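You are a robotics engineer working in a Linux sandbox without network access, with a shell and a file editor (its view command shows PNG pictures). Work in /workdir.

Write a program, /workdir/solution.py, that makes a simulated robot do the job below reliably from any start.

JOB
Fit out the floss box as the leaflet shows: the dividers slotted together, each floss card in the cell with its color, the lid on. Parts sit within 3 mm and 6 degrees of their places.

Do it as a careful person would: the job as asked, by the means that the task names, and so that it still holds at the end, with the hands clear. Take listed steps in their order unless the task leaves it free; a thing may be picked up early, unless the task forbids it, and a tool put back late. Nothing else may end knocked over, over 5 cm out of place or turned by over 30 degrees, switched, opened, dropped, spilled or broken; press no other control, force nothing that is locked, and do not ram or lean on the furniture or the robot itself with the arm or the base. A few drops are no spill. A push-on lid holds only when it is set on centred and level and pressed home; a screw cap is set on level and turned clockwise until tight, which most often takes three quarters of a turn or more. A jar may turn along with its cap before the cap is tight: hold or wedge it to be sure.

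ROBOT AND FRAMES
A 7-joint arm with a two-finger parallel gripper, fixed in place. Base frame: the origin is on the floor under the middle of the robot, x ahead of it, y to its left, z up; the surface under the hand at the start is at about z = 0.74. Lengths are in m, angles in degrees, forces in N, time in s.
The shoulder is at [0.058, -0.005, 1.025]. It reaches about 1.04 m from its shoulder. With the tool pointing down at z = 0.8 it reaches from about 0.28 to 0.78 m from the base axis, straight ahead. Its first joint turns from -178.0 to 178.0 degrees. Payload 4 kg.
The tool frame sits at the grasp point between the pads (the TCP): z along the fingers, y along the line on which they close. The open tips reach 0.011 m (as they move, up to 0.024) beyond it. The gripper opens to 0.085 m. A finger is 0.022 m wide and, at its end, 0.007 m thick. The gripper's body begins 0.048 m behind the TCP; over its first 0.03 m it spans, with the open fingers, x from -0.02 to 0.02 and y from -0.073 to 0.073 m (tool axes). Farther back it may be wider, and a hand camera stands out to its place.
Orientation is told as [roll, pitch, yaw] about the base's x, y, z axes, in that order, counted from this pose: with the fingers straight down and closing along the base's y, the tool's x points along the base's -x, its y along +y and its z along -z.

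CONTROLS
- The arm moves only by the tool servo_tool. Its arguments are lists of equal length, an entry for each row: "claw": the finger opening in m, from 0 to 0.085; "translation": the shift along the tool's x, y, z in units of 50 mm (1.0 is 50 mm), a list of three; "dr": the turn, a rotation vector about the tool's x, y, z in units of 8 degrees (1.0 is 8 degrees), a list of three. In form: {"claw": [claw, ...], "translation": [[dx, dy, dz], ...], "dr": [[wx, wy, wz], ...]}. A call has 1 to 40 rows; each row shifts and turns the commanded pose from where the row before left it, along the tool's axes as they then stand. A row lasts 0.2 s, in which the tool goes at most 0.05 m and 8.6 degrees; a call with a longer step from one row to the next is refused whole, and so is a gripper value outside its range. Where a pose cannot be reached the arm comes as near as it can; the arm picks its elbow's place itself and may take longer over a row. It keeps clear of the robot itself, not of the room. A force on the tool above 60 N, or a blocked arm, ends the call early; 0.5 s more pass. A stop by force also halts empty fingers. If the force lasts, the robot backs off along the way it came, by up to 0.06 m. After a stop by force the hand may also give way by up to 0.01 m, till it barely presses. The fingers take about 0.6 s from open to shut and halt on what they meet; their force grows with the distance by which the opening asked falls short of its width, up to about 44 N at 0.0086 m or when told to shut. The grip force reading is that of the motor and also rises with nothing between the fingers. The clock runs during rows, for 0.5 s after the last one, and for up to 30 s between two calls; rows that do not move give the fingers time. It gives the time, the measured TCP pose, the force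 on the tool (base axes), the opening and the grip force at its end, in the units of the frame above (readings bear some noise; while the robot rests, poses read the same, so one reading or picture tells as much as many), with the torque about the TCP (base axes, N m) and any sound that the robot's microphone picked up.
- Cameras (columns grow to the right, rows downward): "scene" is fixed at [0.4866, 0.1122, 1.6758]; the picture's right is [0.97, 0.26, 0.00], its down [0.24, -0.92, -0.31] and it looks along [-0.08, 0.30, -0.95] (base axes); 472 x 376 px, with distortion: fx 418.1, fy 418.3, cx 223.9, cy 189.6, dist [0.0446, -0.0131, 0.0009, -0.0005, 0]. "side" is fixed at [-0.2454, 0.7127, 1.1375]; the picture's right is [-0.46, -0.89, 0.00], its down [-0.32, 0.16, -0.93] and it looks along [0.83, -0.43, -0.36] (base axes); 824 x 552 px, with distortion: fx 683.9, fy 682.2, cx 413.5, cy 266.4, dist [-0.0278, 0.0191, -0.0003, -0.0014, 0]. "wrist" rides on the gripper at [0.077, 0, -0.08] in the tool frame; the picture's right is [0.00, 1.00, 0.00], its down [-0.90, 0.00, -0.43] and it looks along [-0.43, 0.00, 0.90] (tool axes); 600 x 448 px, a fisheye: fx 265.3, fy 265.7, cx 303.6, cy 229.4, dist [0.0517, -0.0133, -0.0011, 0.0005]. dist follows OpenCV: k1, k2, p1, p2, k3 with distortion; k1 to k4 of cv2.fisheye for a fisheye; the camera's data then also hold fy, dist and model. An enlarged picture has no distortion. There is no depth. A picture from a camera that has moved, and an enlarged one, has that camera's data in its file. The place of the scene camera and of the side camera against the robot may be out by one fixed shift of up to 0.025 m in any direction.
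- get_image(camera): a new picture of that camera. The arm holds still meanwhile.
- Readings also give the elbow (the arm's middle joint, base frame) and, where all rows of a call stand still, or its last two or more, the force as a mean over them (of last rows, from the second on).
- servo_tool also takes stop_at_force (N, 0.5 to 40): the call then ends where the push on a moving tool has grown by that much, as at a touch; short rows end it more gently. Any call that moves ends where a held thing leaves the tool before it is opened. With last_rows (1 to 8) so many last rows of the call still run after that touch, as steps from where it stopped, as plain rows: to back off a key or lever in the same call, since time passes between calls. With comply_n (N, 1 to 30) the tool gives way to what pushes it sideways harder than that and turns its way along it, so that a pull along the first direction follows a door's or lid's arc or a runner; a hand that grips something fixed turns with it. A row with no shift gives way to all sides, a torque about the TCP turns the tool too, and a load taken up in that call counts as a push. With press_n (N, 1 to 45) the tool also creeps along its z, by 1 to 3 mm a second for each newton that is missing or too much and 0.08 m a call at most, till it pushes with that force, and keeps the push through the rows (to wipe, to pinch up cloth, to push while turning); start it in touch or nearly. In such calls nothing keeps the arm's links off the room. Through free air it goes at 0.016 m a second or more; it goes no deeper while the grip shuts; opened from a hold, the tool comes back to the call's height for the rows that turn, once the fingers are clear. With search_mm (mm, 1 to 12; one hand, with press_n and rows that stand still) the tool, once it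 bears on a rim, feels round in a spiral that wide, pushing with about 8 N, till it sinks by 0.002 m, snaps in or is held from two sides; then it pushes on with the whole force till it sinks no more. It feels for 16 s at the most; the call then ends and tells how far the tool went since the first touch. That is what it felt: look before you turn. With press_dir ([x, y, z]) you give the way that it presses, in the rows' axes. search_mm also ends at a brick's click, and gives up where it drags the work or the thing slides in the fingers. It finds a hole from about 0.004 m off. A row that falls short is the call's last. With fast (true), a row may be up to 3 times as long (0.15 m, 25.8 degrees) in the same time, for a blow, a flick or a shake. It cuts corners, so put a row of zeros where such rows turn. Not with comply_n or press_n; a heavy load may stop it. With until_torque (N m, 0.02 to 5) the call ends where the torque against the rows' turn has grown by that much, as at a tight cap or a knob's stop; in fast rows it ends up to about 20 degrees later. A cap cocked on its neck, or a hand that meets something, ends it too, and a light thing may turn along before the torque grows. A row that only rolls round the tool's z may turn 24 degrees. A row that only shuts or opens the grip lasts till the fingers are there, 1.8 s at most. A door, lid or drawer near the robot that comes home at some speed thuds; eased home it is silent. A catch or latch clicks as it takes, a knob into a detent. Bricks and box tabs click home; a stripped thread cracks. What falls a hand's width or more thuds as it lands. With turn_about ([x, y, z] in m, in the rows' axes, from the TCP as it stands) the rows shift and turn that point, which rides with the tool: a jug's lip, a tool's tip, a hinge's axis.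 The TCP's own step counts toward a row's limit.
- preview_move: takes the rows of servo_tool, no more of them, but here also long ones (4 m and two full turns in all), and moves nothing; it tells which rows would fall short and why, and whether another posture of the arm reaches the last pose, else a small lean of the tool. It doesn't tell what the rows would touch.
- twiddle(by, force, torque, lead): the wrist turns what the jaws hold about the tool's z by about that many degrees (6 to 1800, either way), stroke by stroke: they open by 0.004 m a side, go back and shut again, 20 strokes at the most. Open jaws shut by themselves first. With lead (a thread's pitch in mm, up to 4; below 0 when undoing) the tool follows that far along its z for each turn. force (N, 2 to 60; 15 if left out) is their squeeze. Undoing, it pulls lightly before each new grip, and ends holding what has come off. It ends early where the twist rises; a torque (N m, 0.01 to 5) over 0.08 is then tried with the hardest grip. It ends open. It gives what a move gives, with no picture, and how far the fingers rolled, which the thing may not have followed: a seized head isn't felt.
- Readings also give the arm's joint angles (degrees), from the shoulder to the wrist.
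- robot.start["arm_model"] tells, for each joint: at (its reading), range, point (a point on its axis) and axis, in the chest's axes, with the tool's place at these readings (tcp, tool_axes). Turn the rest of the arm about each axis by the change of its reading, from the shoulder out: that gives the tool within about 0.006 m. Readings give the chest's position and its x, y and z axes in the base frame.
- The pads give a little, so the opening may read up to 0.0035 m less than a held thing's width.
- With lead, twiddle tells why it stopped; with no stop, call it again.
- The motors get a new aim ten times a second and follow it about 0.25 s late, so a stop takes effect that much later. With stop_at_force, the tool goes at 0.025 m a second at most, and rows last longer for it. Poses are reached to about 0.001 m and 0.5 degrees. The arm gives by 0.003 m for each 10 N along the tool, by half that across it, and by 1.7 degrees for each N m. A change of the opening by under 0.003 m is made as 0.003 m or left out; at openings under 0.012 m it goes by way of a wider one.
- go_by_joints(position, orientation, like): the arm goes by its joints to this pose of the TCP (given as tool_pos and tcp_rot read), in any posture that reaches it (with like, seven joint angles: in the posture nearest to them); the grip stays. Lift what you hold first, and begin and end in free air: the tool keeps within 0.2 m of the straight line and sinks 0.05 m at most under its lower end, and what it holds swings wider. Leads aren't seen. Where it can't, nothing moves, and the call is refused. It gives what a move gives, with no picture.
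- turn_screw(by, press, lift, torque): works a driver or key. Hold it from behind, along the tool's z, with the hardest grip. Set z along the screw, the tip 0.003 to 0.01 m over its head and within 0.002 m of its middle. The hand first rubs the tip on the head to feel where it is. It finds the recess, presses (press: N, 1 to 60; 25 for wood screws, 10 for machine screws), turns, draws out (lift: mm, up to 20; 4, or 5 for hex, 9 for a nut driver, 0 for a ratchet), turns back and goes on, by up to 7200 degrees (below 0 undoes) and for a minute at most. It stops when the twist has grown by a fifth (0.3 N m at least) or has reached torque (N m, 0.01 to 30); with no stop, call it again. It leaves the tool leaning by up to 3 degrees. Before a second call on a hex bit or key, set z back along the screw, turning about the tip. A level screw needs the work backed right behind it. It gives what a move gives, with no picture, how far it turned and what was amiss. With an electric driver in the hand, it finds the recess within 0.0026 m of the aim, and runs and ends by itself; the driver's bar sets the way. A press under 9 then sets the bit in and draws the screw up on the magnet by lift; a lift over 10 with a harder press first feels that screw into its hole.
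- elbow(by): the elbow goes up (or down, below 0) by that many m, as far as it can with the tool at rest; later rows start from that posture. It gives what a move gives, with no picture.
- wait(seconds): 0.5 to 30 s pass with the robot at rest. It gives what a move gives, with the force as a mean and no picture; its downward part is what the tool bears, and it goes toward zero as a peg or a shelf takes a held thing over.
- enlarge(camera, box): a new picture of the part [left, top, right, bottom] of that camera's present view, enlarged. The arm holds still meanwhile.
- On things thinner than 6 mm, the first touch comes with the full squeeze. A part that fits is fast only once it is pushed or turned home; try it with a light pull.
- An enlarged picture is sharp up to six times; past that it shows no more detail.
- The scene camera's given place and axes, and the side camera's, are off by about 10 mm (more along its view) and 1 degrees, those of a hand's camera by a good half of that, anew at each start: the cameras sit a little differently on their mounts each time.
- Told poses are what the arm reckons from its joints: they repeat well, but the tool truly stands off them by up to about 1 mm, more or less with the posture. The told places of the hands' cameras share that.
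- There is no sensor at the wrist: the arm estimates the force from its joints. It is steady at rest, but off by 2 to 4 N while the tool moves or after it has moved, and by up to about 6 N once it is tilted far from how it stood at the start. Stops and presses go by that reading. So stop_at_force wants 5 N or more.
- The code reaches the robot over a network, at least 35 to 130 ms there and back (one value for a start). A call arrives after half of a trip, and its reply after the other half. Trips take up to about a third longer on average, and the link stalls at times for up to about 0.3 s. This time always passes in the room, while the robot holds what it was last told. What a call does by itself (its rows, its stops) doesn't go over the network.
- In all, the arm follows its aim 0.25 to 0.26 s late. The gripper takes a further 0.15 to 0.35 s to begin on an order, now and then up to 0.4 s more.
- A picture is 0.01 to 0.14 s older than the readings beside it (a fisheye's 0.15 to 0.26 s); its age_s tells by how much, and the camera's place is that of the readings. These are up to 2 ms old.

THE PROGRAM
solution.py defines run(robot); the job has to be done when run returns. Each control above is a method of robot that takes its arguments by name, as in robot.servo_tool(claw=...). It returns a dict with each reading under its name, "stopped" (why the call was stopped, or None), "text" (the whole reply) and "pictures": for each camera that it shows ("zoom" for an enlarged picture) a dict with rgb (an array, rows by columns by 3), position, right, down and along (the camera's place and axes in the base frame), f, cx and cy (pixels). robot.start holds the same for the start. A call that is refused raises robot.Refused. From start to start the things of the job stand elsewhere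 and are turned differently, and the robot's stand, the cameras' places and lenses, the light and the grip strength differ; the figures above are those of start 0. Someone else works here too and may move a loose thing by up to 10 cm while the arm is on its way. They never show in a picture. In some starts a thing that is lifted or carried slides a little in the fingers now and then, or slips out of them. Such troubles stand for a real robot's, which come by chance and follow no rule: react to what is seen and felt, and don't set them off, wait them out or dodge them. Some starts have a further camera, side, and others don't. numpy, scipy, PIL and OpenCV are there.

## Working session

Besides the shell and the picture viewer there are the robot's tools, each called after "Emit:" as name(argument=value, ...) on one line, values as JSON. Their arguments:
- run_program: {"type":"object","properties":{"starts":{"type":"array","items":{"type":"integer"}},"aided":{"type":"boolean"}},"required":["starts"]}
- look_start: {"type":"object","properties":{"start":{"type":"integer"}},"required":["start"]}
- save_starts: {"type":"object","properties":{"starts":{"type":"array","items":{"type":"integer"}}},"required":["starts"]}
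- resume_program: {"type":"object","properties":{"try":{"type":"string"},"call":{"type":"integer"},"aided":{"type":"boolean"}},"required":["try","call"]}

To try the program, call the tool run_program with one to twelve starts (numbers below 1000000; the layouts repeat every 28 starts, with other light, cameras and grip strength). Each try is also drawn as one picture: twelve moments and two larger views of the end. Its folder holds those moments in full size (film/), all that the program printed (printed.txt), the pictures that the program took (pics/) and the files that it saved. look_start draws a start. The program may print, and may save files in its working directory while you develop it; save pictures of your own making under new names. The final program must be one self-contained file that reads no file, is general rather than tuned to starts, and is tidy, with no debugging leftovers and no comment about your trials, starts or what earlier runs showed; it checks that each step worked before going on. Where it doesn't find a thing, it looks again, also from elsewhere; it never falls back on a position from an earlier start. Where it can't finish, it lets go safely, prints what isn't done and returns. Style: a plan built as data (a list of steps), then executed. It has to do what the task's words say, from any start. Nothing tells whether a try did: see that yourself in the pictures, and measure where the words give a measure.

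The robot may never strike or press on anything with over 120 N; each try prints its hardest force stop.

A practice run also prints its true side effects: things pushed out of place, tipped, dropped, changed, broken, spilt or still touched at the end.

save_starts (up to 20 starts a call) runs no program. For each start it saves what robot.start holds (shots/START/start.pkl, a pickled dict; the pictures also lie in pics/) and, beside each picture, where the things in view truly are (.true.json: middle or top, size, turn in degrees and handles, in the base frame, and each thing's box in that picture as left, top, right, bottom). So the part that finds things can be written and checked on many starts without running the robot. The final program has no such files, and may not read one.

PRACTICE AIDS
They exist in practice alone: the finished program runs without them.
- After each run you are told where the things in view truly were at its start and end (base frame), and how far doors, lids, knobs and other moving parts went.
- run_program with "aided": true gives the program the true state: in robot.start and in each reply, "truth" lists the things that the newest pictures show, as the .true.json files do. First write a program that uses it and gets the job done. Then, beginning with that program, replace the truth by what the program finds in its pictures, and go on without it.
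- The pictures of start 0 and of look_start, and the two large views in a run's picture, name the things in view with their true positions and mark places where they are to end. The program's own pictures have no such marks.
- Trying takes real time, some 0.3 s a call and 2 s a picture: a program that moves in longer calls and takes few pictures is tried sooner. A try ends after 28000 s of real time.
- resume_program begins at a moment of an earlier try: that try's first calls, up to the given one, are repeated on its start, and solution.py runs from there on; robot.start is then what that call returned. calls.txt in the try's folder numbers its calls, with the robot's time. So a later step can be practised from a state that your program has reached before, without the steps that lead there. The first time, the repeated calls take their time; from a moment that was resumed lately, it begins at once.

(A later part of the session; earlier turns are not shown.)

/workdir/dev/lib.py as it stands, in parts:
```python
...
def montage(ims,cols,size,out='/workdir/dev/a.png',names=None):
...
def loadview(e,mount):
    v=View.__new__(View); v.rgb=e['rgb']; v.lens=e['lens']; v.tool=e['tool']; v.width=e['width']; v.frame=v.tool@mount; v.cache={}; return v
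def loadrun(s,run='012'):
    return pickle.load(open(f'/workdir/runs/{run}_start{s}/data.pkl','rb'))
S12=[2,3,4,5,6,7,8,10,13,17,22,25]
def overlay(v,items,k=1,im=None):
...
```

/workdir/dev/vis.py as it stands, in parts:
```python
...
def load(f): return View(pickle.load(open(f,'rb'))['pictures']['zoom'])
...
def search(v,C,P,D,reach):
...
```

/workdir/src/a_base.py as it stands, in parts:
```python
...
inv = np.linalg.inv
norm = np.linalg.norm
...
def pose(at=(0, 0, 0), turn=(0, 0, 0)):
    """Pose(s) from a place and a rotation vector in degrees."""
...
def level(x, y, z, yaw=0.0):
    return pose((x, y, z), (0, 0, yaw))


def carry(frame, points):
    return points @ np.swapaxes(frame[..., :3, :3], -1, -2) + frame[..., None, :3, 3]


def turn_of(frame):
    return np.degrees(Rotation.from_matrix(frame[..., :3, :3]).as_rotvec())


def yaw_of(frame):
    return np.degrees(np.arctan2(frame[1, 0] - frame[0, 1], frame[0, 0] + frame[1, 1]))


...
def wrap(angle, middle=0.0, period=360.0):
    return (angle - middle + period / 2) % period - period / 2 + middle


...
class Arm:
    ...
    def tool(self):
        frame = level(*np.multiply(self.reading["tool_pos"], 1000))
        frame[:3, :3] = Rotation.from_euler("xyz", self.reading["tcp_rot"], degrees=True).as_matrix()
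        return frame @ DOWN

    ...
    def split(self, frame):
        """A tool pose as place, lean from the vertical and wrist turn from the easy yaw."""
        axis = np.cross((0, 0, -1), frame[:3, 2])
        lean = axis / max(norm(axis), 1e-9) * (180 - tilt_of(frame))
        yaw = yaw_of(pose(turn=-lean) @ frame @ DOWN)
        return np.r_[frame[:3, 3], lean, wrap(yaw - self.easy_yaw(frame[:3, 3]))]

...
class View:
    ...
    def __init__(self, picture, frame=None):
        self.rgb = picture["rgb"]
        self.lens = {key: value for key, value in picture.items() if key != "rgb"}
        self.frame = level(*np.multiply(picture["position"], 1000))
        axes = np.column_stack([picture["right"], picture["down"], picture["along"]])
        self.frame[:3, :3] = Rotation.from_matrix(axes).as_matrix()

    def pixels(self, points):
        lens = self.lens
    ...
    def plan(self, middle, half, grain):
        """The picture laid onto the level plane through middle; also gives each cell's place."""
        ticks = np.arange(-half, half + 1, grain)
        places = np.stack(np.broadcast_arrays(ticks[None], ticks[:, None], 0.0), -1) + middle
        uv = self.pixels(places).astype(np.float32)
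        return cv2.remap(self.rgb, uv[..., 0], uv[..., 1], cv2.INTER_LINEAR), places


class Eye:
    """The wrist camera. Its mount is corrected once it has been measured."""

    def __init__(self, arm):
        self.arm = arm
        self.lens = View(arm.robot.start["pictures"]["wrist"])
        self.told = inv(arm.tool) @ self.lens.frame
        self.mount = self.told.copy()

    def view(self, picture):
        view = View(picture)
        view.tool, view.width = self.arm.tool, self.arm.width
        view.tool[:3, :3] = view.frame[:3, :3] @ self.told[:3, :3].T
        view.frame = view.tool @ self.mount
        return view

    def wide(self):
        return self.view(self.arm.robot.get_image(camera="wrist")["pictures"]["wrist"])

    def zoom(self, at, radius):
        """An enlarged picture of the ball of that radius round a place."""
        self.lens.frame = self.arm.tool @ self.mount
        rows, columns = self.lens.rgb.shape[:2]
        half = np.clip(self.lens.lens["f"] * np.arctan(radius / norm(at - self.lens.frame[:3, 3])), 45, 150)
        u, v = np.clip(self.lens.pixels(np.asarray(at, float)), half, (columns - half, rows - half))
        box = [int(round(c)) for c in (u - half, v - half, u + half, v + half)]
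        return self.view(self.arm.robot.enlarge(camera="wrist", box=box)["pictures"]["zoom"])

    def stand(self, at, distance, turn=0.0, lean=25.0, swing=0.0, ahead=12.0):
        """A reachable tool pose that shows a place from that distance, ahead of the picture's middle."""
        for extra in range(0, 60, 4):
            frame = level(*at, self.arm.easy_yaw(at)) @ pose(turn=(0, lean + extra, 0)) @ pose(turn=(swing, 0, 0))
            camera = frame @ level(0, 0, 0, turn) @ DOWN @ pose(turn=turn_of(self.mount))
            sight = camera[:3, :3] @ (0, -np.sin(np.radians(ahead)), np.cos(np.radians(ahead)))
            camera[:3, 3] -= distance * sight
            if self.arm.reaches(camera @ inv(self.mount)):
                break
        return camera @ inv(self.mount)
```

View /workdir/dev/a.png

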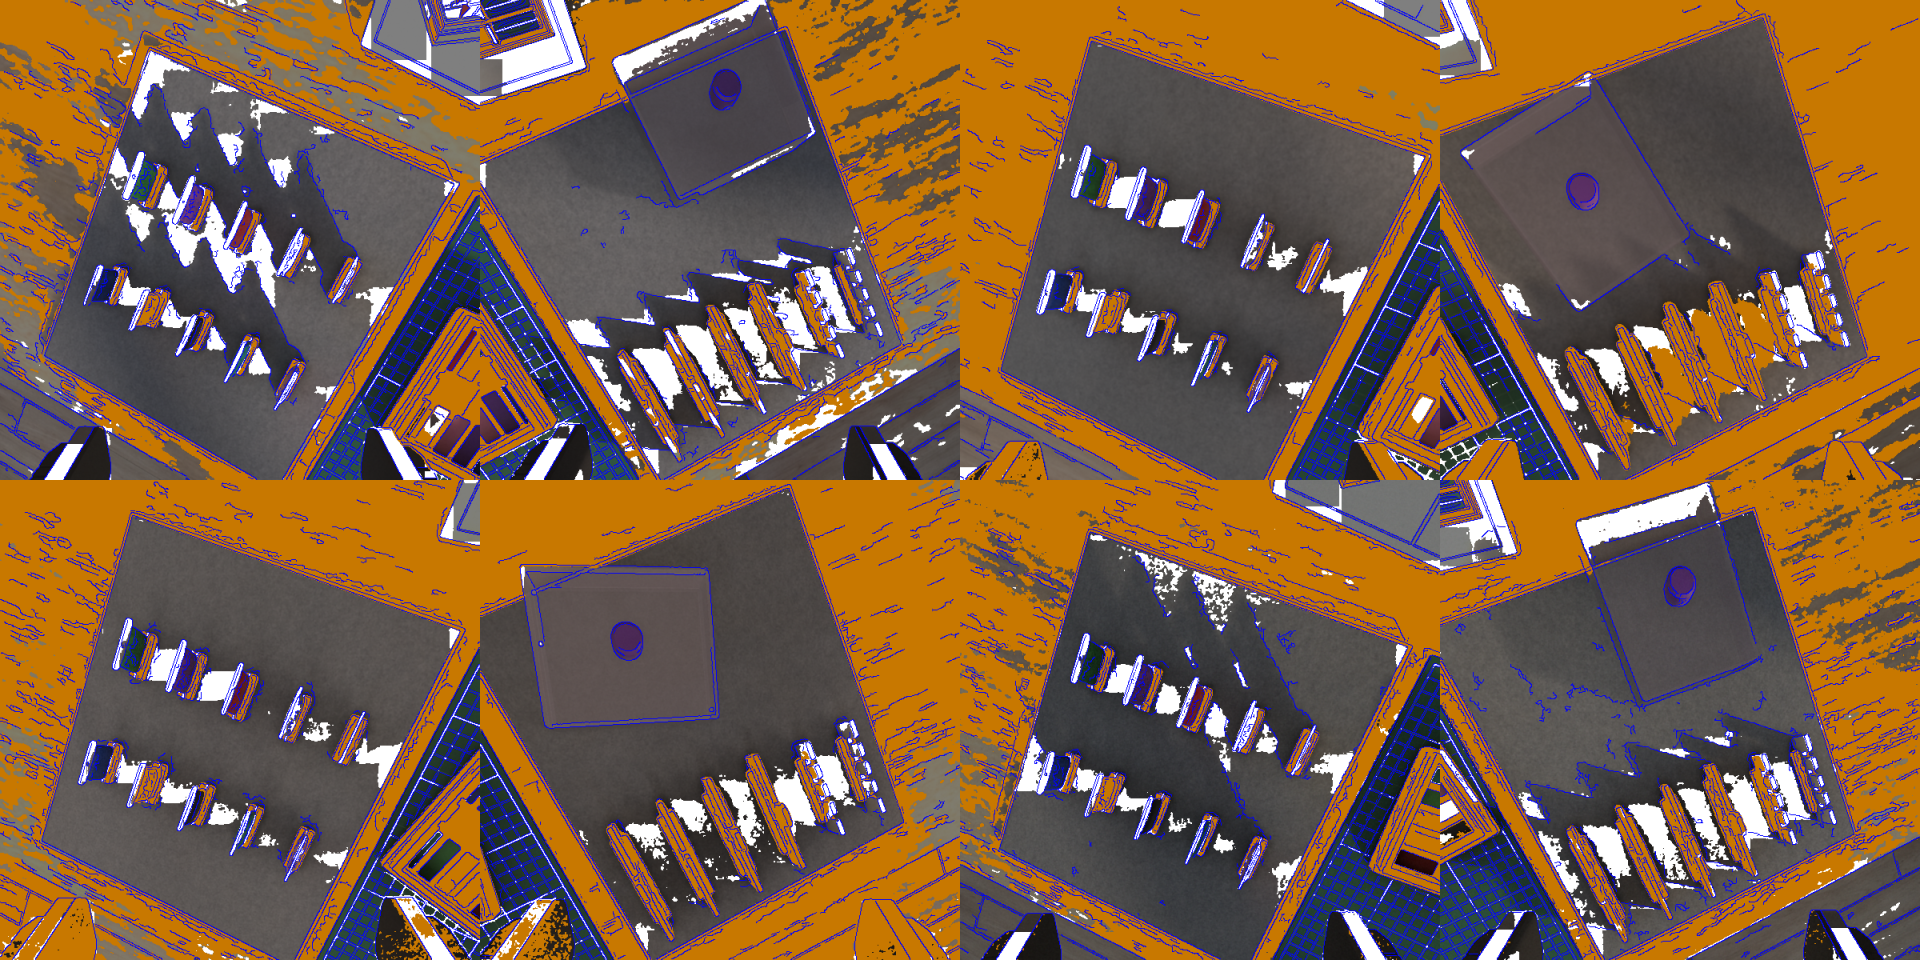

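```bash
cd /workdir/src && python3 - <<'E'
s=open('a_base.py').read()
s=s.replace('''        self.frame[:3, :3] = Rotation.from_matrix(axes).as_matrix()
''','''        self.frame[:3, :3] = Rotation.from_matrix(axes).as_matrix()
        self.cache = {}
''')
s=s.replace('''        return cv2.remap(self.rgb, uv[..., 0], uv[..., 1], cv2.INTER_LINEAR), places
''','''        return cv2.remap(self.rgb, uv[..., 0], uv[..., 1], cv2.INTER_LINEAR), places

    def grain(self, at):
        """The width of a pixel at a place."""
        return abs((at - self.frame[:3, 3]) @ self.frame[:3, 2]) / self.lens["f"]

    def shows(self, uv, margin=4):
        return ((uv > margin) & (uv < np.array(self.rgb.shape[1::-1]) - 1 - margin)).all(-1)

    def tones(self, faint):
        """The picture on a log scale; for the clear lid its violet tinge is brought out."""
        if faint not in self.cache:
            tones = np.log(cv2.GaussianBlur(self.rgb.astype(np.float32), (0, 0), 1.5 if faint else 0.8) + 25)
            self.cache[faint] = tones @ np.float32([[.7, 2.5, 0], [.7, -5, 0], [.7, 2.5, 0]]) if faint else tones
        return self.cache[faint]

    def edges(self, faint, slack):
        """For each of WAYS directions: how strong an edge of that direction lies within slack pixels."""
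        if (faint, None) not in self.cache:
            dx, dy = (cv2.Sobel(self.tones(faint), cv2.CV_32F, *d) / 8 for d in ((1, 0), (0, 1)))
            xx, yy, xy = (dx * dx).sum(2), (dy * dy).sum(2), (dx * dy).sum(2)
            angle, size = np.arctan2(2 * xy, xx - yy) / 2, np.sqrt(xx + yy)
            ridge = cv2.Canny(*((5000 * size * f(angle)).astype(np.int16) for f in (np.cos, np.sin)), 60, 100,
                              L2gradient=True) > 0
            rows, columns = np.nonzero(ridge)
            off = wrap(np.degrees(angle[ridge]) - 180 / WAYS * np.arange(WAYS)[:, None], period=180)
            maps = np.zeros((WAYS,) + ridge.shape, np.uint8)
            maps[:, rows, columns] = 255 * size[ridge] / (size[ridge] + 0.03) * np.clip(1.6 - abs(off) / 18, 0, 1)
            self.cache[faint, None] = maps
        if (faint, slack) not in self.cache:
            disc = cv2.getStructuringElement(cv2.MORPH_ELLIPSE, (2 * slack + 1,) * 2)
            self.cache[faint, slack] = np.array([cv2.GaussianBlur(cv2.dilate(m, disc), (0, 0), 0.3 + 0.6 * slack)
                                                 for m in self.cache[faint, None]])
        return self.cache[faint, slack]


WAYS = 12


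def sample(image, uv):
    uv = np.atleast_3d(uv).astype(np.float32) if uv.ndim == 3 else uv[None].astype(np.float32)
    return cv2.remap(image, uv[..., 0], uv[..., 1], cv2.INTER_LINEAR, borderMode=cv2.BORDER_REPLICATE)
''')
open('a_base.py','w').write(s)
E
cat > b_shapes.py <<'E'


# ---------------------------------------------------------------- shapes

def block(x, y, z):
    """A block from its three ranges; a single number stands for minus to plus that."""
    return np.array([sorted(r) if np.ndim(r) else (-r, r) for r in (x, y, z)], float).T


def loop(corners):
    return list(zip(corners, corners[1:] + corners[:1]))


def ring(x, y, z):
    (x0, y0, _), (x1, y1, _) = block(x, y, 0)
    return loop([(x0, y0, z), (x1, y0, z), (x1, y1, z), (x0, y1, z)])


def outline(half, y=0.0):
    """The edges round a plate, from the (x, z) corners of its right half."""
    return loop([(x, y, z) for x, z in half + [(-x, z) for x, z in half[::-1]]])


def plate(half, thick):
    across = [((s * x, -thick / 2, z), (s * x, thick / 2, z)) for x, z in half for s in (1, -1)]
    return outline(half, thick / 2) + outline(half, -thick / 2) + across


def dots(edges, spacing):
    """Points along edges, with the edges' directions."""
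    points, ways = [], []
    for a, b in np.array(edges, float):
        length = norm(b - a)
        count = round(length / spacing + 0.2)
        points += [a + (b - a) * (0.5 + 0.9 * ((k + 0.5) / count - 0.5)) for k in range(count)]
        ways += [(b - a) / length] * count
    return np.array(points), np.array(ways)


def screened(points, eye, blocks):
    """Which points lie behind one of the blocks."""
    ray = eye - points
    ray = np.where(abs(ray) < 1e-9, 1e-9, ray)[:, None]
    near, far = (blocks[:, 0] + 0.2 - points[:, None]) / ray, (blocks[:, 1] - 0.2 - points[:, None]) / ray
    enter, leave = np.minimum(near, far).max(2), np.maximum(near, far).min(2)
    return ((leave > np.maximum(enter, 0)) & (enter < 1)).any(1)


class Shape:
    """What a thing fills (blocks), its edges, and a few points on them for a first search."""

    def __init__(self, blocks, edges=None, rough=None, spacing=1.5, faint=False):
        self.blocks, self.faint = np.array(blocks), faint
        self.low, self.high = self.blocks[:, 0].min(0), self.blocks[:, 1].max(0)
        self.middle = (self.low + self.high) / 2
        if edges:
            self.points, self.ways = dots(edges, spacing)
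            self.rough = dots(rough or edges, 4 * spacing)

    def seen(self, frame, view, others):
        points = carry(frame, self.points)
        keep = view.shows(view.pixels(points))
        for shape, place in [(self, frame), (hand_shape(view.width), view.tool)] + list(others):
            if not shape.faint:
                local = carry(inv(place), np.vstack([points[keep], view.frame[:3, 3]]))
                keep[keep] = ~screened(local[:-1], local[-1], shape.blocks)
        return keep


def tip_of(claw):
    """How far the fingertips stand beyond the TCP at an opening."""
    return 24 - 57.15 + np.sqrt(57.15 ** 2 - (claw / 2 - 5.9) ** 2)


def hand_shape(claw):
    gap, tip = claw / 2, tip_of(claw)
    finger = [(11, 0, 7, 0, 38), (7.5, 7, 11.5, 6.5, 11.5), (7.5, 7, 15, 11.5, 26), (14, 7, 24, 26, 48)]
    blocks = [block(x, (s * (gap + y0), s * (gap + y1)), (tip - z0, tip - z1))
              for x, y0, y1, z0, z1 in finger for s in (1, -1)]
    return Shape(blocks + [block(20, 52 + gap / 2, (-78, tip - 48)), block(45, 52 + gap / 2, (-220, -78))])


COMB_HALF = [(41.5, 0), (42.5, 1), (42.5, 24)] + [
    corner for x in (25.5, 8.5) for corner in
    ((x + 3.7, 24), (x + 2.5, 22), (x + 2.5, 11.5), (x - 2.5, 11.5), (x - 2.5, 22), (x - 3.7, 24))]
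COMB = Shape([block(42.5, 2, (0, 11.5))] + [block(x, 2, (11.5, 24)) for x in
                                            ((-42.5, -28), (-23, -11), (-6, 6), (11, 23), (28, 42.5))],
             plate(COMB_HALF, 4), outline(COMB_HALF))

DIVIDER_HALF = [(6.3, 0), (7.5, 2), (7.5, 12.5), (12.5, 12.5), (12.5, 2), (13.7, 0), (51.5, 0), (52.5, 1), (52.5, 24),
                (10, 24), (10, 35), (7, 38)]
DIVIDER = Shape([block(52.5, 2, (12.5, 24)), block(10, 2, (24, 35)), block(7, 2, (35, 38))] +
                [block(x, 2, (0, 12.5)) for x in ((-52.5, -12.5), (-7.5, 7.5), (12.5, 52.5))],
                plate(DIVIDER_HALF, 4), outline(DIVIDER_HALF))

FLANGES = [[(16.2, z), (19, z + 2.2), (19, z + 5.3), (16.2, z + 7.5)] for z in (0, 33.5)]
FLOSS_SIDES = [((x, 0, 9), (x, 0, 32)) for x in (-15.5, 15.5)]
CARD = Shape([block(18, .75, z) for z in ((0, 7.5), (33.5, 41))] + [block(19, .75, z) for z in ((2, 5.5), (35.5, 39))] +
             [block(15.3, 1.5, (7.5, 33.5)), block(11, 3.7, (8.5, 32.5))],
             plate(FLANGES[0], 1.5) + plate(FLANGES[1], 1.5),
             outline(FLANGES[0]) + outline(FLANGES[1]) + FLOSS_SIDES, spacing=1.1)

COLOURS = {"red": (165, 40, 50), "orange": (225, 110, 50), "yellow": (225, 185, 55), "green": (65, 130, 60),
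           "teal": (30, 115, 115), "blue": (45, 65, 145), "purple": (120, 70, 160), "pink": (235, 145, 175),
           "grey": (145, 140, 145), "black": (50, 47, 50)}
CELLS = {name: (side * (17 * (k % 5) - 34), side * 32.5)
         for k, name in enumerate(COLOURS) for side in [1 if k < 5 else -1]}
BOX = Shape([block(x, 57.5, (0, 23.5)) for x in ((-46.5, -40.5), (40.5, 46.5))] +
            [block(46.5, y, (0, 23.5)) for y in ((-57.5, -53), (53, 57.5))] +
            [block(x, 61, (0, 14)) for x in ((-50, -46), (46, 50))] +
            [block(50, y, (0, 14)) for y in ((-61, -57), (57, 61))] + [block(50, 61, (-5, 0))],
            ring(46.1, 57.1, 23.7) + ring(40.9, 53.4, 23.7) + ring(49.7, 60.7, 13.7) +
            [edge for x, y in CELLS.values() for edge in ring((x - 6, x + 6), (y - 18, y + 18), 0)], spacing=3)
E
cat > c_fit.py <<'E'


# ---------------------------------------------------------------- fitting shapes to pictures

def match(shape, frames, view, slack, points, ways):
    """For each of many poses: how well the points lie on the picture's edges, within slack mm."""
    maps = view.edges(shape.faint, int(np.clip(round(slack / view.grain(frames[0, :3, 3])), 1, 14)))
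    scores = []
    for chunk in np.array_split(frames, 1 + len(frames) * len(points) // 300000):
        uv, ahead = np.split(view.pixels(carry(chunk, np.vstack([points, points + ways]))), 2, axis=1)
        way = np.arctan2(ahead[..., 0] - uv[..., 0], uv[..., 1] - ahead[..., 1]) * (WAYS / np.pi)
        inside = view.shows(uv)
        u, v = np.moveaxis(np.where(inside[..., None], uv + 0.5, 0).astype(int), -1, 0)
        scores.append(np.where(inside, maps[np.round(way).astype(int) % WAYS, v, u], 50).sum(1) / 255)
    return np.concatenate(scores)


def nudged(shape, frame, by):
    """The pose shifted along and turned about the shape's own axes, at its middle."""
    return frame @ pose(shape.middle + by[..., :3], by[..., 3:]) @ pose(-shape.middle)


def edge_offsets(view, faint, points, ways, reach):
    """Where the strongest edge lies across each point, to a fraction of a pixel."""
    uv = view.pixels(points)
    along = view.pixels(points + 0.1 * ways) - uv
    along /= norm(along, axis=1, keepdims=True) + 1e-9
    across = along[:, ::-1] * (-1, 1)
    ticks = np.arange(-reach - 1, reach + 1.01, 0.5)
    line = uv[:, None] + across[:, None] * ticks[:, None]
    profile = sum(sample(view.tones(faint), line + k * along[:, None]) for k in (-2, -1, 0, 1, 2)) / 5
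    slope = norm(profile[:, 2:] - profile[:, :-2], axis=2)
    best = slope[:, 1:-1].argmax(1) + 1
    a, b, c = (slope[np.arange(len(best)), best + k] for k in (-1, 0, 1))
    offset = ticks[best + 1] + 0.25 * (a - c) / np.minimum(a - 2 * b + c, -1e-9)
    weight = ((b >= a) & (b >= c) & (b > 0.015)) * b / (b + 0.03)
    return uv + across * offset[:, None], across, weight


def fit(shape, frame, views, spread, others=(), rounds=4, tries=500):
    """The pose near frame that suits the pictures best, and the share of its edges that are found (0 to 1).

    spread tells how far it may be off: along and about the shape's own axes.
    """
    spread, by = np.asarray(spread, float), np.zeros(6)
    sway = max(spread[:3].max(), np.radians(spread[3:].max()) * norm(shape.high - shape.low) / 3)
    rng = np.random.default_rng(0)
    crowd = by[None]
    for k in range(rounds):
        scale = 0.5 ** k
        keeps = [np.flatnonzero(shape.seen(nudged(shape, frame, by), view, others)) for view in views]
        keeps = [keep[::1 + len(keep) // 130] for keep in keeps]
        crowd = np.vstack([crowd, crowd[rng.integers(len(crowd), size=tries)] +
                           rng.uniform(-1, 1, (tries, 6)) * spread * scale])
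        frames = nudged(shape, frame, crowd)
        score = sum(match(shape, frames, view, sway * scale / 4, shape.points[keep], shape.ways[keep])
                    for view, keep in zip(views, keeps)) / max(1, sum(map(len, keeps)))
        crowd = crowd[np.argsort(0.01 * ((crowd / np.maximum(spread, 1e-9)) ** 2).sum(1) - score)[:12]]
        by = crowd[0]
    for reach in (3, 2, 1.5):
        now, found = nudged(shape, frame, by), []
        for view in views:
            keep = shape.seen(now, view, others)
            if keep.any():
                found.append((view, shape.points[keep], *edge_offsets(
                    view, shape.faint, carry(now, shape.points[keep]), shape.ways[keep] @ now[:3, :3].T, reach)))
        if not found:
            return now, 0.0
        weight = np.concatenate([f[4] for f in found])
        for _ in range(2):
            frames = nudged(shape, frame, by + np.vstack([np.zeros(6), 0.01 * np.eye(6)]))
            misses = np.hstack([((view.pixels(carry(frames, points)) - uv) * across).sum(2)
                                for view, points, uv, across, _ in found])
            slopes = (misses[1:] - misses[0]) / 0.01
            pull = slopes * weight / (1 + (misses[0] / (0.4 * reach)) ** 2)
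            prior = 10 / np.maximum(spread, 1e-4) ** 2
            by = by - np.linalg.solve(pull @ slopes.T + np.diag(prior), pull @ misses[0] + prior * by)
    return nudged(shape, frame, by), float((np.minimum(1, 1.5 * weight) * (abs(misses[0]) < 1.3)).mean())


def hues(rgb):
    """Colours as unit vectors of hue, shortened where they are grey."""
    rgb = np.asarray(rgb, np.float32)
    chroma = rgb @ np.float32([[1, 0], [-.5, .866], [-.5, -.866]]) / (rgb.max(-1, keepdims=True) + 20)
    return chroma / np.maximum(norm(chroma, axis=-1, keepdims=True), 0.2)


def box_guesses(view, middle, half):
    """Level poses at which the picture shows the pattern of the cells' colours, best first."""
    image, places = view.plan(middle, half, 2.0)
    colour = cv2.GaussianBlur(hues(image), (0, 0), 1.0)
    wanted = hues(list(COLOURS.values()))
    likeness = [np.exp(-((colour - w) ** 2).sum(2) / 0.2) for w in wanted]
    guesses = []
    for yaw in range(0, 360, 5):
        score = 0
        for like, (x, y) in zip(likeness, CELLS.values()):
            for dx, dy, _ in carry(level(0, 0, 0, yaw), np.array([(x, y + d, 0) for d in (-10, 0, 10)])):
                score = score + np.roll(like, (-round(dy / 2), -round(dx / 2)), (0, 1))
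        best = np.unravel_index(score.argmax(), score.shape)
        guesses.append((score[best] / 30, level(*places[best], yaw)))
    return sorted(guesses, key=lambda guess: -guess[0])
E
cd ..; cat > dev/t1.py <<'E'
exec(open('/workdir/dev/lib.py').read())
ims=[]
for s in S12:
    d=loadrun(s); b=d['truth'][0]; B=np.array(b['centre'])*1000
    v=loadview(d['over'],d['told']); t=time.time()
    g=box_guesses(v,np.r_[B[:2]+20,750],200); T=g[0][1]
    print(s,round(g[0][0],2),[round(x[0],2) for x in g if abs(wrap(yaw_of(x[1])-yaw_of(T)))>30][:1],(T[:3,3]-B)[:2],round(wrap(yaw_of(T)-b['yaw'])),round(time.time()-t,2),end=' | ')
    for k in range(4):
        v=loadview(d[f'box{k}'],d['told']); t=time.time()
        g=box_guesses(v,np.r_[B[:2],750],110); T=g[0][1]
        T,q=fit(BOX,T,[v],(5,5,20,0,0,5),rounds=5); T,q=fit(BOX,T,[v],(1,1,2,1.5,1.5,1))
        print(round(q,2),T[:3,3]-B,end=' ')
        if k==1: ims.append(overlay(v,[(BOX,T)]))
    print(round(time.time()-t,2))
montage(ims[:6],3,600)
E
python3 dev/t1.py
```

```text
2 0.88 [np.float32(0.41)] [-4. -4.] 0 0.09 | 0.75 [ -3.96  -4.76 -15.89] 0.81 [ -5.37   1.62 -15.43] 0.71 [  2.88  -5.22 -15.2 ] 0.77 [ -1.63  -3.21 -17.81] 0.38
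3 0.95 [np.float32(0.42)] [-4.  0.] -2 0.09 | 0.93 [-0.27 -0.53  0.66] 0.92 [-0.29 -0.32  0.8 ] 0.9 [-0.06 -0.87  0.69] 0.83 [ 1.69 39.96 -0.97] 0.36
4 0.96 [np.float32(0.43)] [-10.   2.] 1 0.08 | 0.87 [ -9.03   1.01 -10.49] 0.88 [ -1.84   7.2  -10.01] 0.78 [ -4.33  -7.03 -10.07] 0.87 [ -8.06   1.16 -11.91] 0.39
5 0.95 [np.float32(0.39)] [-2. 10.] 0 0.08 | 0.85 [ 1.64  9.26 -5.01] 0.89 [ 8.81  0.44 -4.86] 0.83 [-9.47  4.13 -5.43] 0.82 [-0.33  7.33 -3.3 ] 0.37
6 0.95 [np.float32(0.45)] [-2. -4.] -2 0.08 | 0.83 [ 0.34 -4.84  0.17] 0.87 [-4.59 -1.97 -0.2 ] 0.86 [ 3.86 -0.71 -0.04] 0.87 [-2.62 -6.87 -1.44] 0.39
7 0.7 [np.float32(0.45)] [-4.  0.] 0 0.08 | 0.92 [ -6.32  -3.23 -20.48] 0.94 [ -5.71   5.6  -20.47] 0.92 [  2.07  -6.69 -20.52] 0.91 [ -2.71   0.59 -22.69] 0.37
8 0.65 [np.float32(0.44)] [-2. -2.] 0 0.09 | 0.81 [-0.37  1.42 -1.85] 0.87 [ 0.52  0.28 -1.8 ] 0.86 [-1.61  1.1  -1.32] 0.83 [-2.7  -1.02 -1.9 ] 0.35
10 0.92 [np.float32(0.46)] [ 4. -6.] 0 0.08 | 0.85 [ 3.03 -4.57 -7.35] 0.88 [-3.62 -4.   -6.76] 0.85 [ 5.06  2.56 -6.87] 0.85 [ 2.47 -4.74 -7.21] 0.41
13 0.74 [np.float32(0.41)] [-6.  2.] 0 0.09 | 0.81 [ -5.6   -0.18 -13.13] 0.89 [ -2.12   4.8  -13.45] 0.95 [ -1.52  -5.13 -13.53] 0.95 [ -4.17   1.   -14.81] 0.42
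17 0.78 [np.float32(0.48)] [0. 2.] 1 0.08 | 0.84 [ 0.35  0.28 -8.78] 0.84 [ 0.4  -1.01 -8.37] 0.88 [-1.05  0.48 -8.65] 0.83 [-0.24 -0.04 -8.25] 0.4
22 0.63 [np.float32(0.39)] [2. 6.] -2 0.08 | 0.9 [ 1.28  4.85 -8.68] 0.88 [ 4.2   0.08 -8.5 ] 0.89 [-3.8   2.84 -8.57] 0.89 [ 0.88  4.24 -6.41] 0.38
25 0.86 [np.float32(0.4)] [10.  2.] 0 0.08 | 0.89 [9.44 1.48 1.91] 0.88 [ 4.92 -8.46  2.36] 0.88 [0.96 8.39 1.65] 0.93 [ 5.63 -2.54  4.25] 0.37
```

```bash
cd /workdir; cat > dev/t2.py <<'E'
exec(open('/workdir/dev/lib.py').read())
ims=[];out={}
TIP=Shape([block(.1,.1,.1)],[((10.3,s*1.5,21.9),(10.3,s*6,21.9)) for s in(1,-1)]+[((11,s*6.5,18),(11,s*6.5,-2)) for s in(1,-1)],spacing=.7)
for s in S12:
    d=loadrun(s); b=d['truth'][0]; B=np.array(b['centre'])*1000; B[2]=748.4
    P=[];V=[]
    for k in range(4 if s!=3 else 3):
        v=loadview(d[f'box{k}'],d['told'])
        T=box_guesses(v,np.r_[B[:2],750],110)[0][1]
        T,q=fit(BOX,T,[v],(5,5,20,0,0,5),rounds=5); T,q=fit(BOX,T,[v],(1,1,2,1.5,1.5,1)); P.append(inv(v.frame)@T); V.append(v)
    def f(x):
        M=d['told']@pose(x[:3],x[3:6]); Bx=level(*x[6:10])
        E=np.array([inv(Bx)@v.tool@M@p for v,p in zip(V,P)])
        return np.r_[E[:,:3,3].ravel(),2*turn_of(E).ravel(),x[:3]/100]
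    r=least_squares(f,np.r_[np.zeros(6),T[:3,3],yaw_of(T)]); x=r.x; M=d['told']@pose(x[:3],x[3:6])
    v=loadview(d['fing'],M); v.width=200
    hs=hand_shape; hand_shape=lambda w:Shape([block(.1,.1,.1)])
    F,q=fit(TIP,v.tool,[v],(0,1,2,0,0,0)); hand_shape=hs
    print(s,'mount',(M-d['told'])[:3,3],x[3:6],'box',x[6:9]-B,round(wrap(x[9]-b['yaw']),1),'res',abs(r.fun[:3*len(V)]).max().round(2),(abs(r.fun[3*len(V):-3]).max()/2).round(2),'tip',(inv(v.tool)@F)[:3,3],round(q,2))
    out[s]=(M,level(*x[6:10]))
    im=v.rgb.copy()
    for u in v.pixels(carry(F,TIP.points)): cv2.circle(im,(int(u[0]*16),int(u[1]*16)),12,(255,0,0),-1,cv2.LINE_AA,4)
    ims.append(im)
pickle.dump(out,open('dev/cal.pkl','wb'))
montage(ims[:4]+ims[5:9],4,480)
E
python3 dev/t2.py
```

```text
2 mount [ 4.36 -0.   -5.53] [ 0.33 -0.37  0.6 ] box [-0.31 -0.64 -0.8 ] -0.8 res 0.42 0.83 tip [ 0.   -0.38  1.05] 0.6
3 mount [-0.73 11.36  0.33] [-0.27 -6.98 16.49] box [-0.2  -0.36 10.14] -18.8 res 0.09 0.84 tip [-0.    0.35 -3.28] 0.44
4 mount [ 4.85  7.44 -0.3 ] [-0.18 -0.56  0.87] box [-1.25 -0.28 -0.09] -0.7 res 0.31 0.69 tip [-0.    0.39  0.49] 0.67
5 mount [-6.32  3.82  4.74] [-0.23  0.83 -0.13] box [-0.55 -0.21 -0.34] 0.6 res 0.57 0.22 tip [0.   0.05 0.29] 0.58
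6 mount [ 2.65 -5.93  8.97] [-0.25  0.83 -1.23] box [-0.49 -0.33  0.89] 1.3 res 0.23 0.49 tip [ 0.   -0.44  0.47] 0.7
7 mount [  8.09   2.24 -10.99] [-0.23  0.05 -0.91] box [-0.11  0.57  0.26] 0.7 res 0.22 0.71 tip [0.   0.73 1.21] 0.6
8 mount [-1.16  1.41  7.94] [ 0.03 -0.11 -0.84] box [-0.67  0.38 -0.01] 0.9 res 0.32 0.76 tip [0.   1.23 0.99] 0.62
10 mount [ 1.09 -4.71  2.31] [-0.54  0.06 -1.64] box [-0.16  0.32  0.61] 2.2 res 0.3 0.63 tip [0.   0.2  0.67] 0.57
13 mount [ 4.08  2.44 -3.65] [-0.07  0.18  0.51] box [-0.46 -0.03 -0.11] -0.6 res 0.28 0.58 tip [ 0.   -0.92  0.99] 0.72
17 mount [ 0.06 -2.01  1.43] [-0.35  0.49  0.41] box [-0.52 -0.45 -0.16] -0.5 res 0.23 0.61 tip [0.   0.27 0.84] 0.75
22 mount [-3.03  1.33  0.5 ] [-0.33 -0.02  0.75] box [-0.21  0.43  0.86] -0.8 res 0.36 1.0 tip [ 0.   -0.36  0.29] 0.57
25 mount [-5.39 -3.76 11.76] [-0.7  -0.26 -0.39] box [ 0.69 -0.6   0.29] -0.4 res 0.35 0.78 tip [-0.   -0.68  0.31] 0.62
```

View /workdir/dev/a.png

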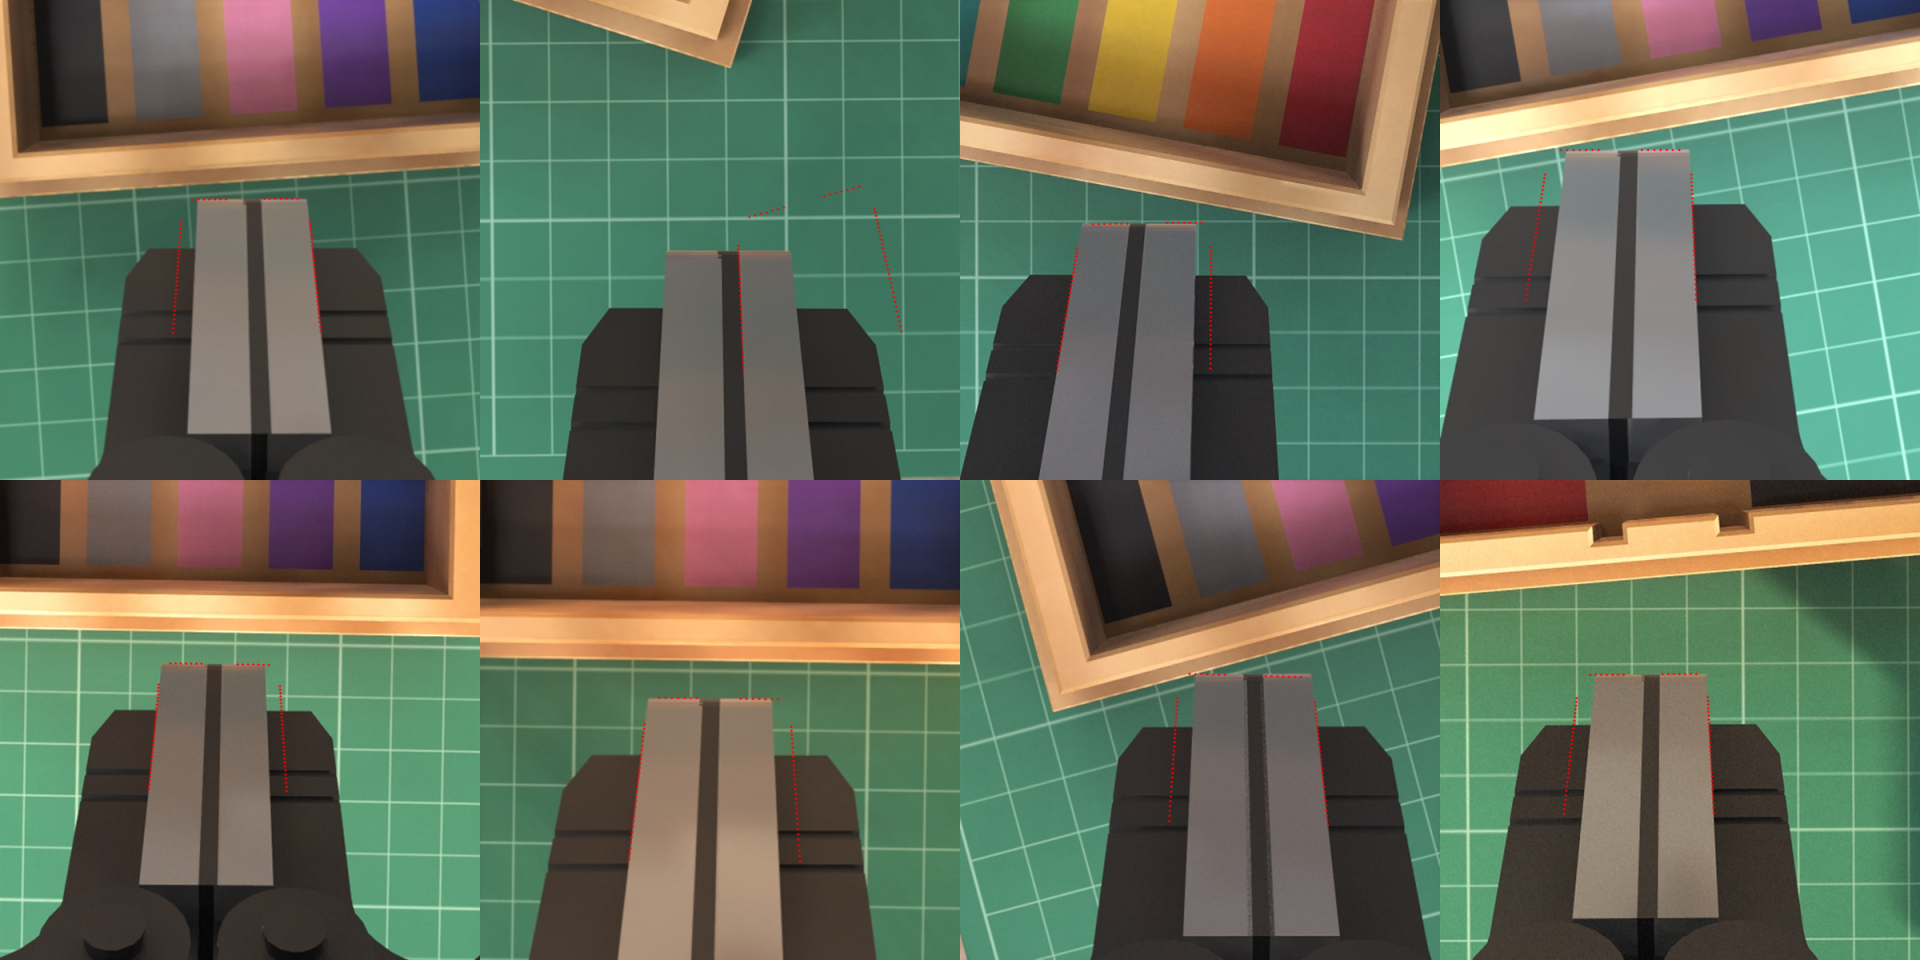

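```bash
cd /workdir; python3 - <<'E'
s=open('src/b_shapes.py').read()
i=s.index('BOX = Shape(')
s=s[:i]+'''WALLS = ([block(x, 57.5, (0, 23.5)) for x in ((-46.5, -40.5), (40.5, 46.5))] +
         [block(46.5, y, (0, 23.5)) for y in ((-57.5, -53), (53, 57.5))] +
         [block(x, 61, (0, 14)) for x in ((-50, -46), (46, 50))] +
         [block(50, y, (0, 14)) for y in ((-61, -57), (57, 61))] + [block(50, 61, (-5, 0))])
PATCHES = [edge for x, y in CELLS.values() for edge in ring((x - 6, x + 6), (y - 18, y + 18), 0)]
BOX_FLOOR = Shape(WALLS, PATCHES, spacing=2)
BOX = Shape(WALLS, PATCHES + ring(45.8, 56.8, 24) + ring(46.5, 57.5, 23.3) + ring(41.2, 53.7, 24) +
            ring(40.5, 53, 23.3) + ring(50, 61, 13.4), spacing=3)
'''
open('src/b_shapes.py','w').write(s)
s=open('dev/t2.py').read()
s=s.replace("T,q=fit(BOX,T,[v],(1,1,2,1.5,1.5,1))","T,q=fit(BOX_FLOOR,T,[v],(1,1,2,2,2,1));T,q=fit(BOX_FLOOR,T,[v],(9,9,9,9,9,9),rounds=0)").replace("s*6.5","s*5.75").replace("s*6,","s*5.3,").replace("for s in S12:","for s in S12[:1]+S12[2:]:")
open('dev/t2.py','w').write(s)
E
python3 dev/t2.py
```

```text
2 mount [ 3.17 -3.11 -6.51] [ 0.71  0.77 -0.64] box [-0.25 -0.7  -0.83] 0.7 res 0.22 0.48 tip [-0.    0.07 -0.16] 0.77
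4 mount [ 4.08  6.41 -0.6 ] [ 0.12 -0.07 -0.1 ] box [-1.13 -0.19 -0.37] 0.4 res 0.33 0.12 tip [-0.    0.08 -0.  ] 1.0
5 mount [-6.71  2.17  3.74] [-0.07  1.15  0.49] box [-0.65 -0.12 -0.25] 0.1 res 0.42 0.52 tip [-0.   -0.47 -0.66] 0.61
6 mount [ 0.89 -4.4   8.26] [ 0.36  0.12 -0.03] box [-0.41 -0.21  0.62] -0.1 res 0.26 0.14 tip [-0.  -0.1 -0.7] 0.94
7 mount [  6.37   3.36 -12.03] [ 0.27 -0.35 -0.41] box [-0.12  0.55  0.29] 0.2 res 0.13 0.25 tip [-0.   -0.02 -0.25] 0.59
8 mount [-1.45  1.07  7.25] [ 0.15 -0.16 -0.1 ] box [-0.69  0.39 -0.1 ] 0.1 res 0.52 0.47 tip [-0.   -0.29  0.34] 0.91
10 mount [-0.36 -4.07  1.42] [-0.03 -0.48 -0.09] box [-0.17  0.45  0.38] 0.5 res 0.55 0.44 tip [-0.   -0.   -0.87] 0.59
13 mount [ 2.79  2.91 -4.66] [0.34 0.01 0.65] box [-0.52  0.05 -0.2 ] -0.8 res 0.31 0.42 tip [-0.   -0.04 -0.25] 0.63
17 mount [-0.91 -1.67  1.1 ] [-0.05  0.53 -0.22] box [-0.45 -0.31 -0.32] 0.0 res 0.18 0.19 tip [-0.    0.07  0.26] 0.31
22 mount [-3.2   2.7  -0.23] [-0.23 -0.28  0.1 ] box [-0.19  0.49  0.9 ] -0.3 res 0.19 0.1 tip [-0.   -0.08 -0.41] 0.91
25 mount [-5.39 -3.91 11.24] [-0.65 -0.29 -0.15] box [ 0.7  -0.41  0.15] -0.7 res 0.09 0.19 tip [-0.   -0.16 -0.09] 0.9
```

```bash
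cd /workdir; cat > dev/t3.py <<'E'
exec(open('/workdir/dev/lib.py').read())
cal=pickle.load(open('dev/cal.pkl','rb'))
ims=[]
for s in (2,10,22):
    d=loadrun(s); M,Bx=cal[s]
    for k in range(4):
        v=loadview(d[f'box{k}'],M); T=Bx
        for j in range(3): T,q=fit(BOX_FLOOR,T,[v],(9,9,9,9,9,9),rounds=0)
        keep=BOX_FLOOR.seen(T,v,[]); P=carry(T,BOX_FLOOR.points[keep]); uv,ac,w=edge_offsets(v,False,P,BOX_FLOOR.ways[keep]@T[:3,:3].T,3)
        r=((v.pixels(P)-uv)*ac).sum(1); E=inv(Bx)@T
        print(s,k,round(q,2),'med',np.median(abs(r)).round(2),'mean',r.mean().round(2),E[:3,3],turn_of(E))
        if k==0:
            im=cv2.resize(v.rgb,None,fx=1.5,fy=1.5)
            for a,b in zip(v.pixels(P),uv): cv2.line(im,tuple((a*1.5).astype(int)),tuple(((a+(b-a)*15)*1.5).astype(int)),(0,255,255),1)
            ims.append(im[100:800,100:800])
montage(ims,3,640)
E
python3 dev/t3.py
```

```text
2 0 1.0 med 0.36 mean 0.22 [-0.21  0.04 -0.03] [-0.15  0.27  0.03]
2 1 0.93 med 0.41 mean 0.32 [-0.02 -0.01 -0.12] [-0.54 -0.02  0.13]
2 2 1.0 med 0.37 mean 0.23 [-0.   -0.02  0.16] [-0.12  0.38 -0.06]
2 3 1.0 med 0.36 mean 0.24 [ 0.22 -0.   -0.07] [-0.07  0.03 -0.09]
10 0 1.0 med 0.25 mean 0.17 [ 0.14 -0.2  -0.36] [-0.08  0.2   0.01]
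10 1 1.0 med 0.3 mean 0.16 [ 0.03  0.13 -0.1 ] [-0.26  0.2   0.08]
10 2 1.0 med 0.27 mean 0.13 [-0.15  0.04  0.55] [ 0.13  0.45 -0.04]
10 3 1.0 med 0.27 mean 0.17 [-0.01  0.03 -0.1 ] [-0.13  0.04 -0.04]
22 0 1.0 med 0.24 mean 0.1 [ 0.19 -0.07  0.04] [-0.05 -0.06 -0.02]
22 1 0.99 med 0.24 mean 0.03 [-0.02  0.09 -0.03] [-0.05 -0.02  0.02]
22 2 1.0 med 0.29 mean 0.09 [-0.1  -0.01 -0.05] [-0.1  -0.01 -0.01]
22 3 0.99 med 0.25 mean 0.11 [-0.06 -0.01  0.04] [0.08 0.02 0.01]
```

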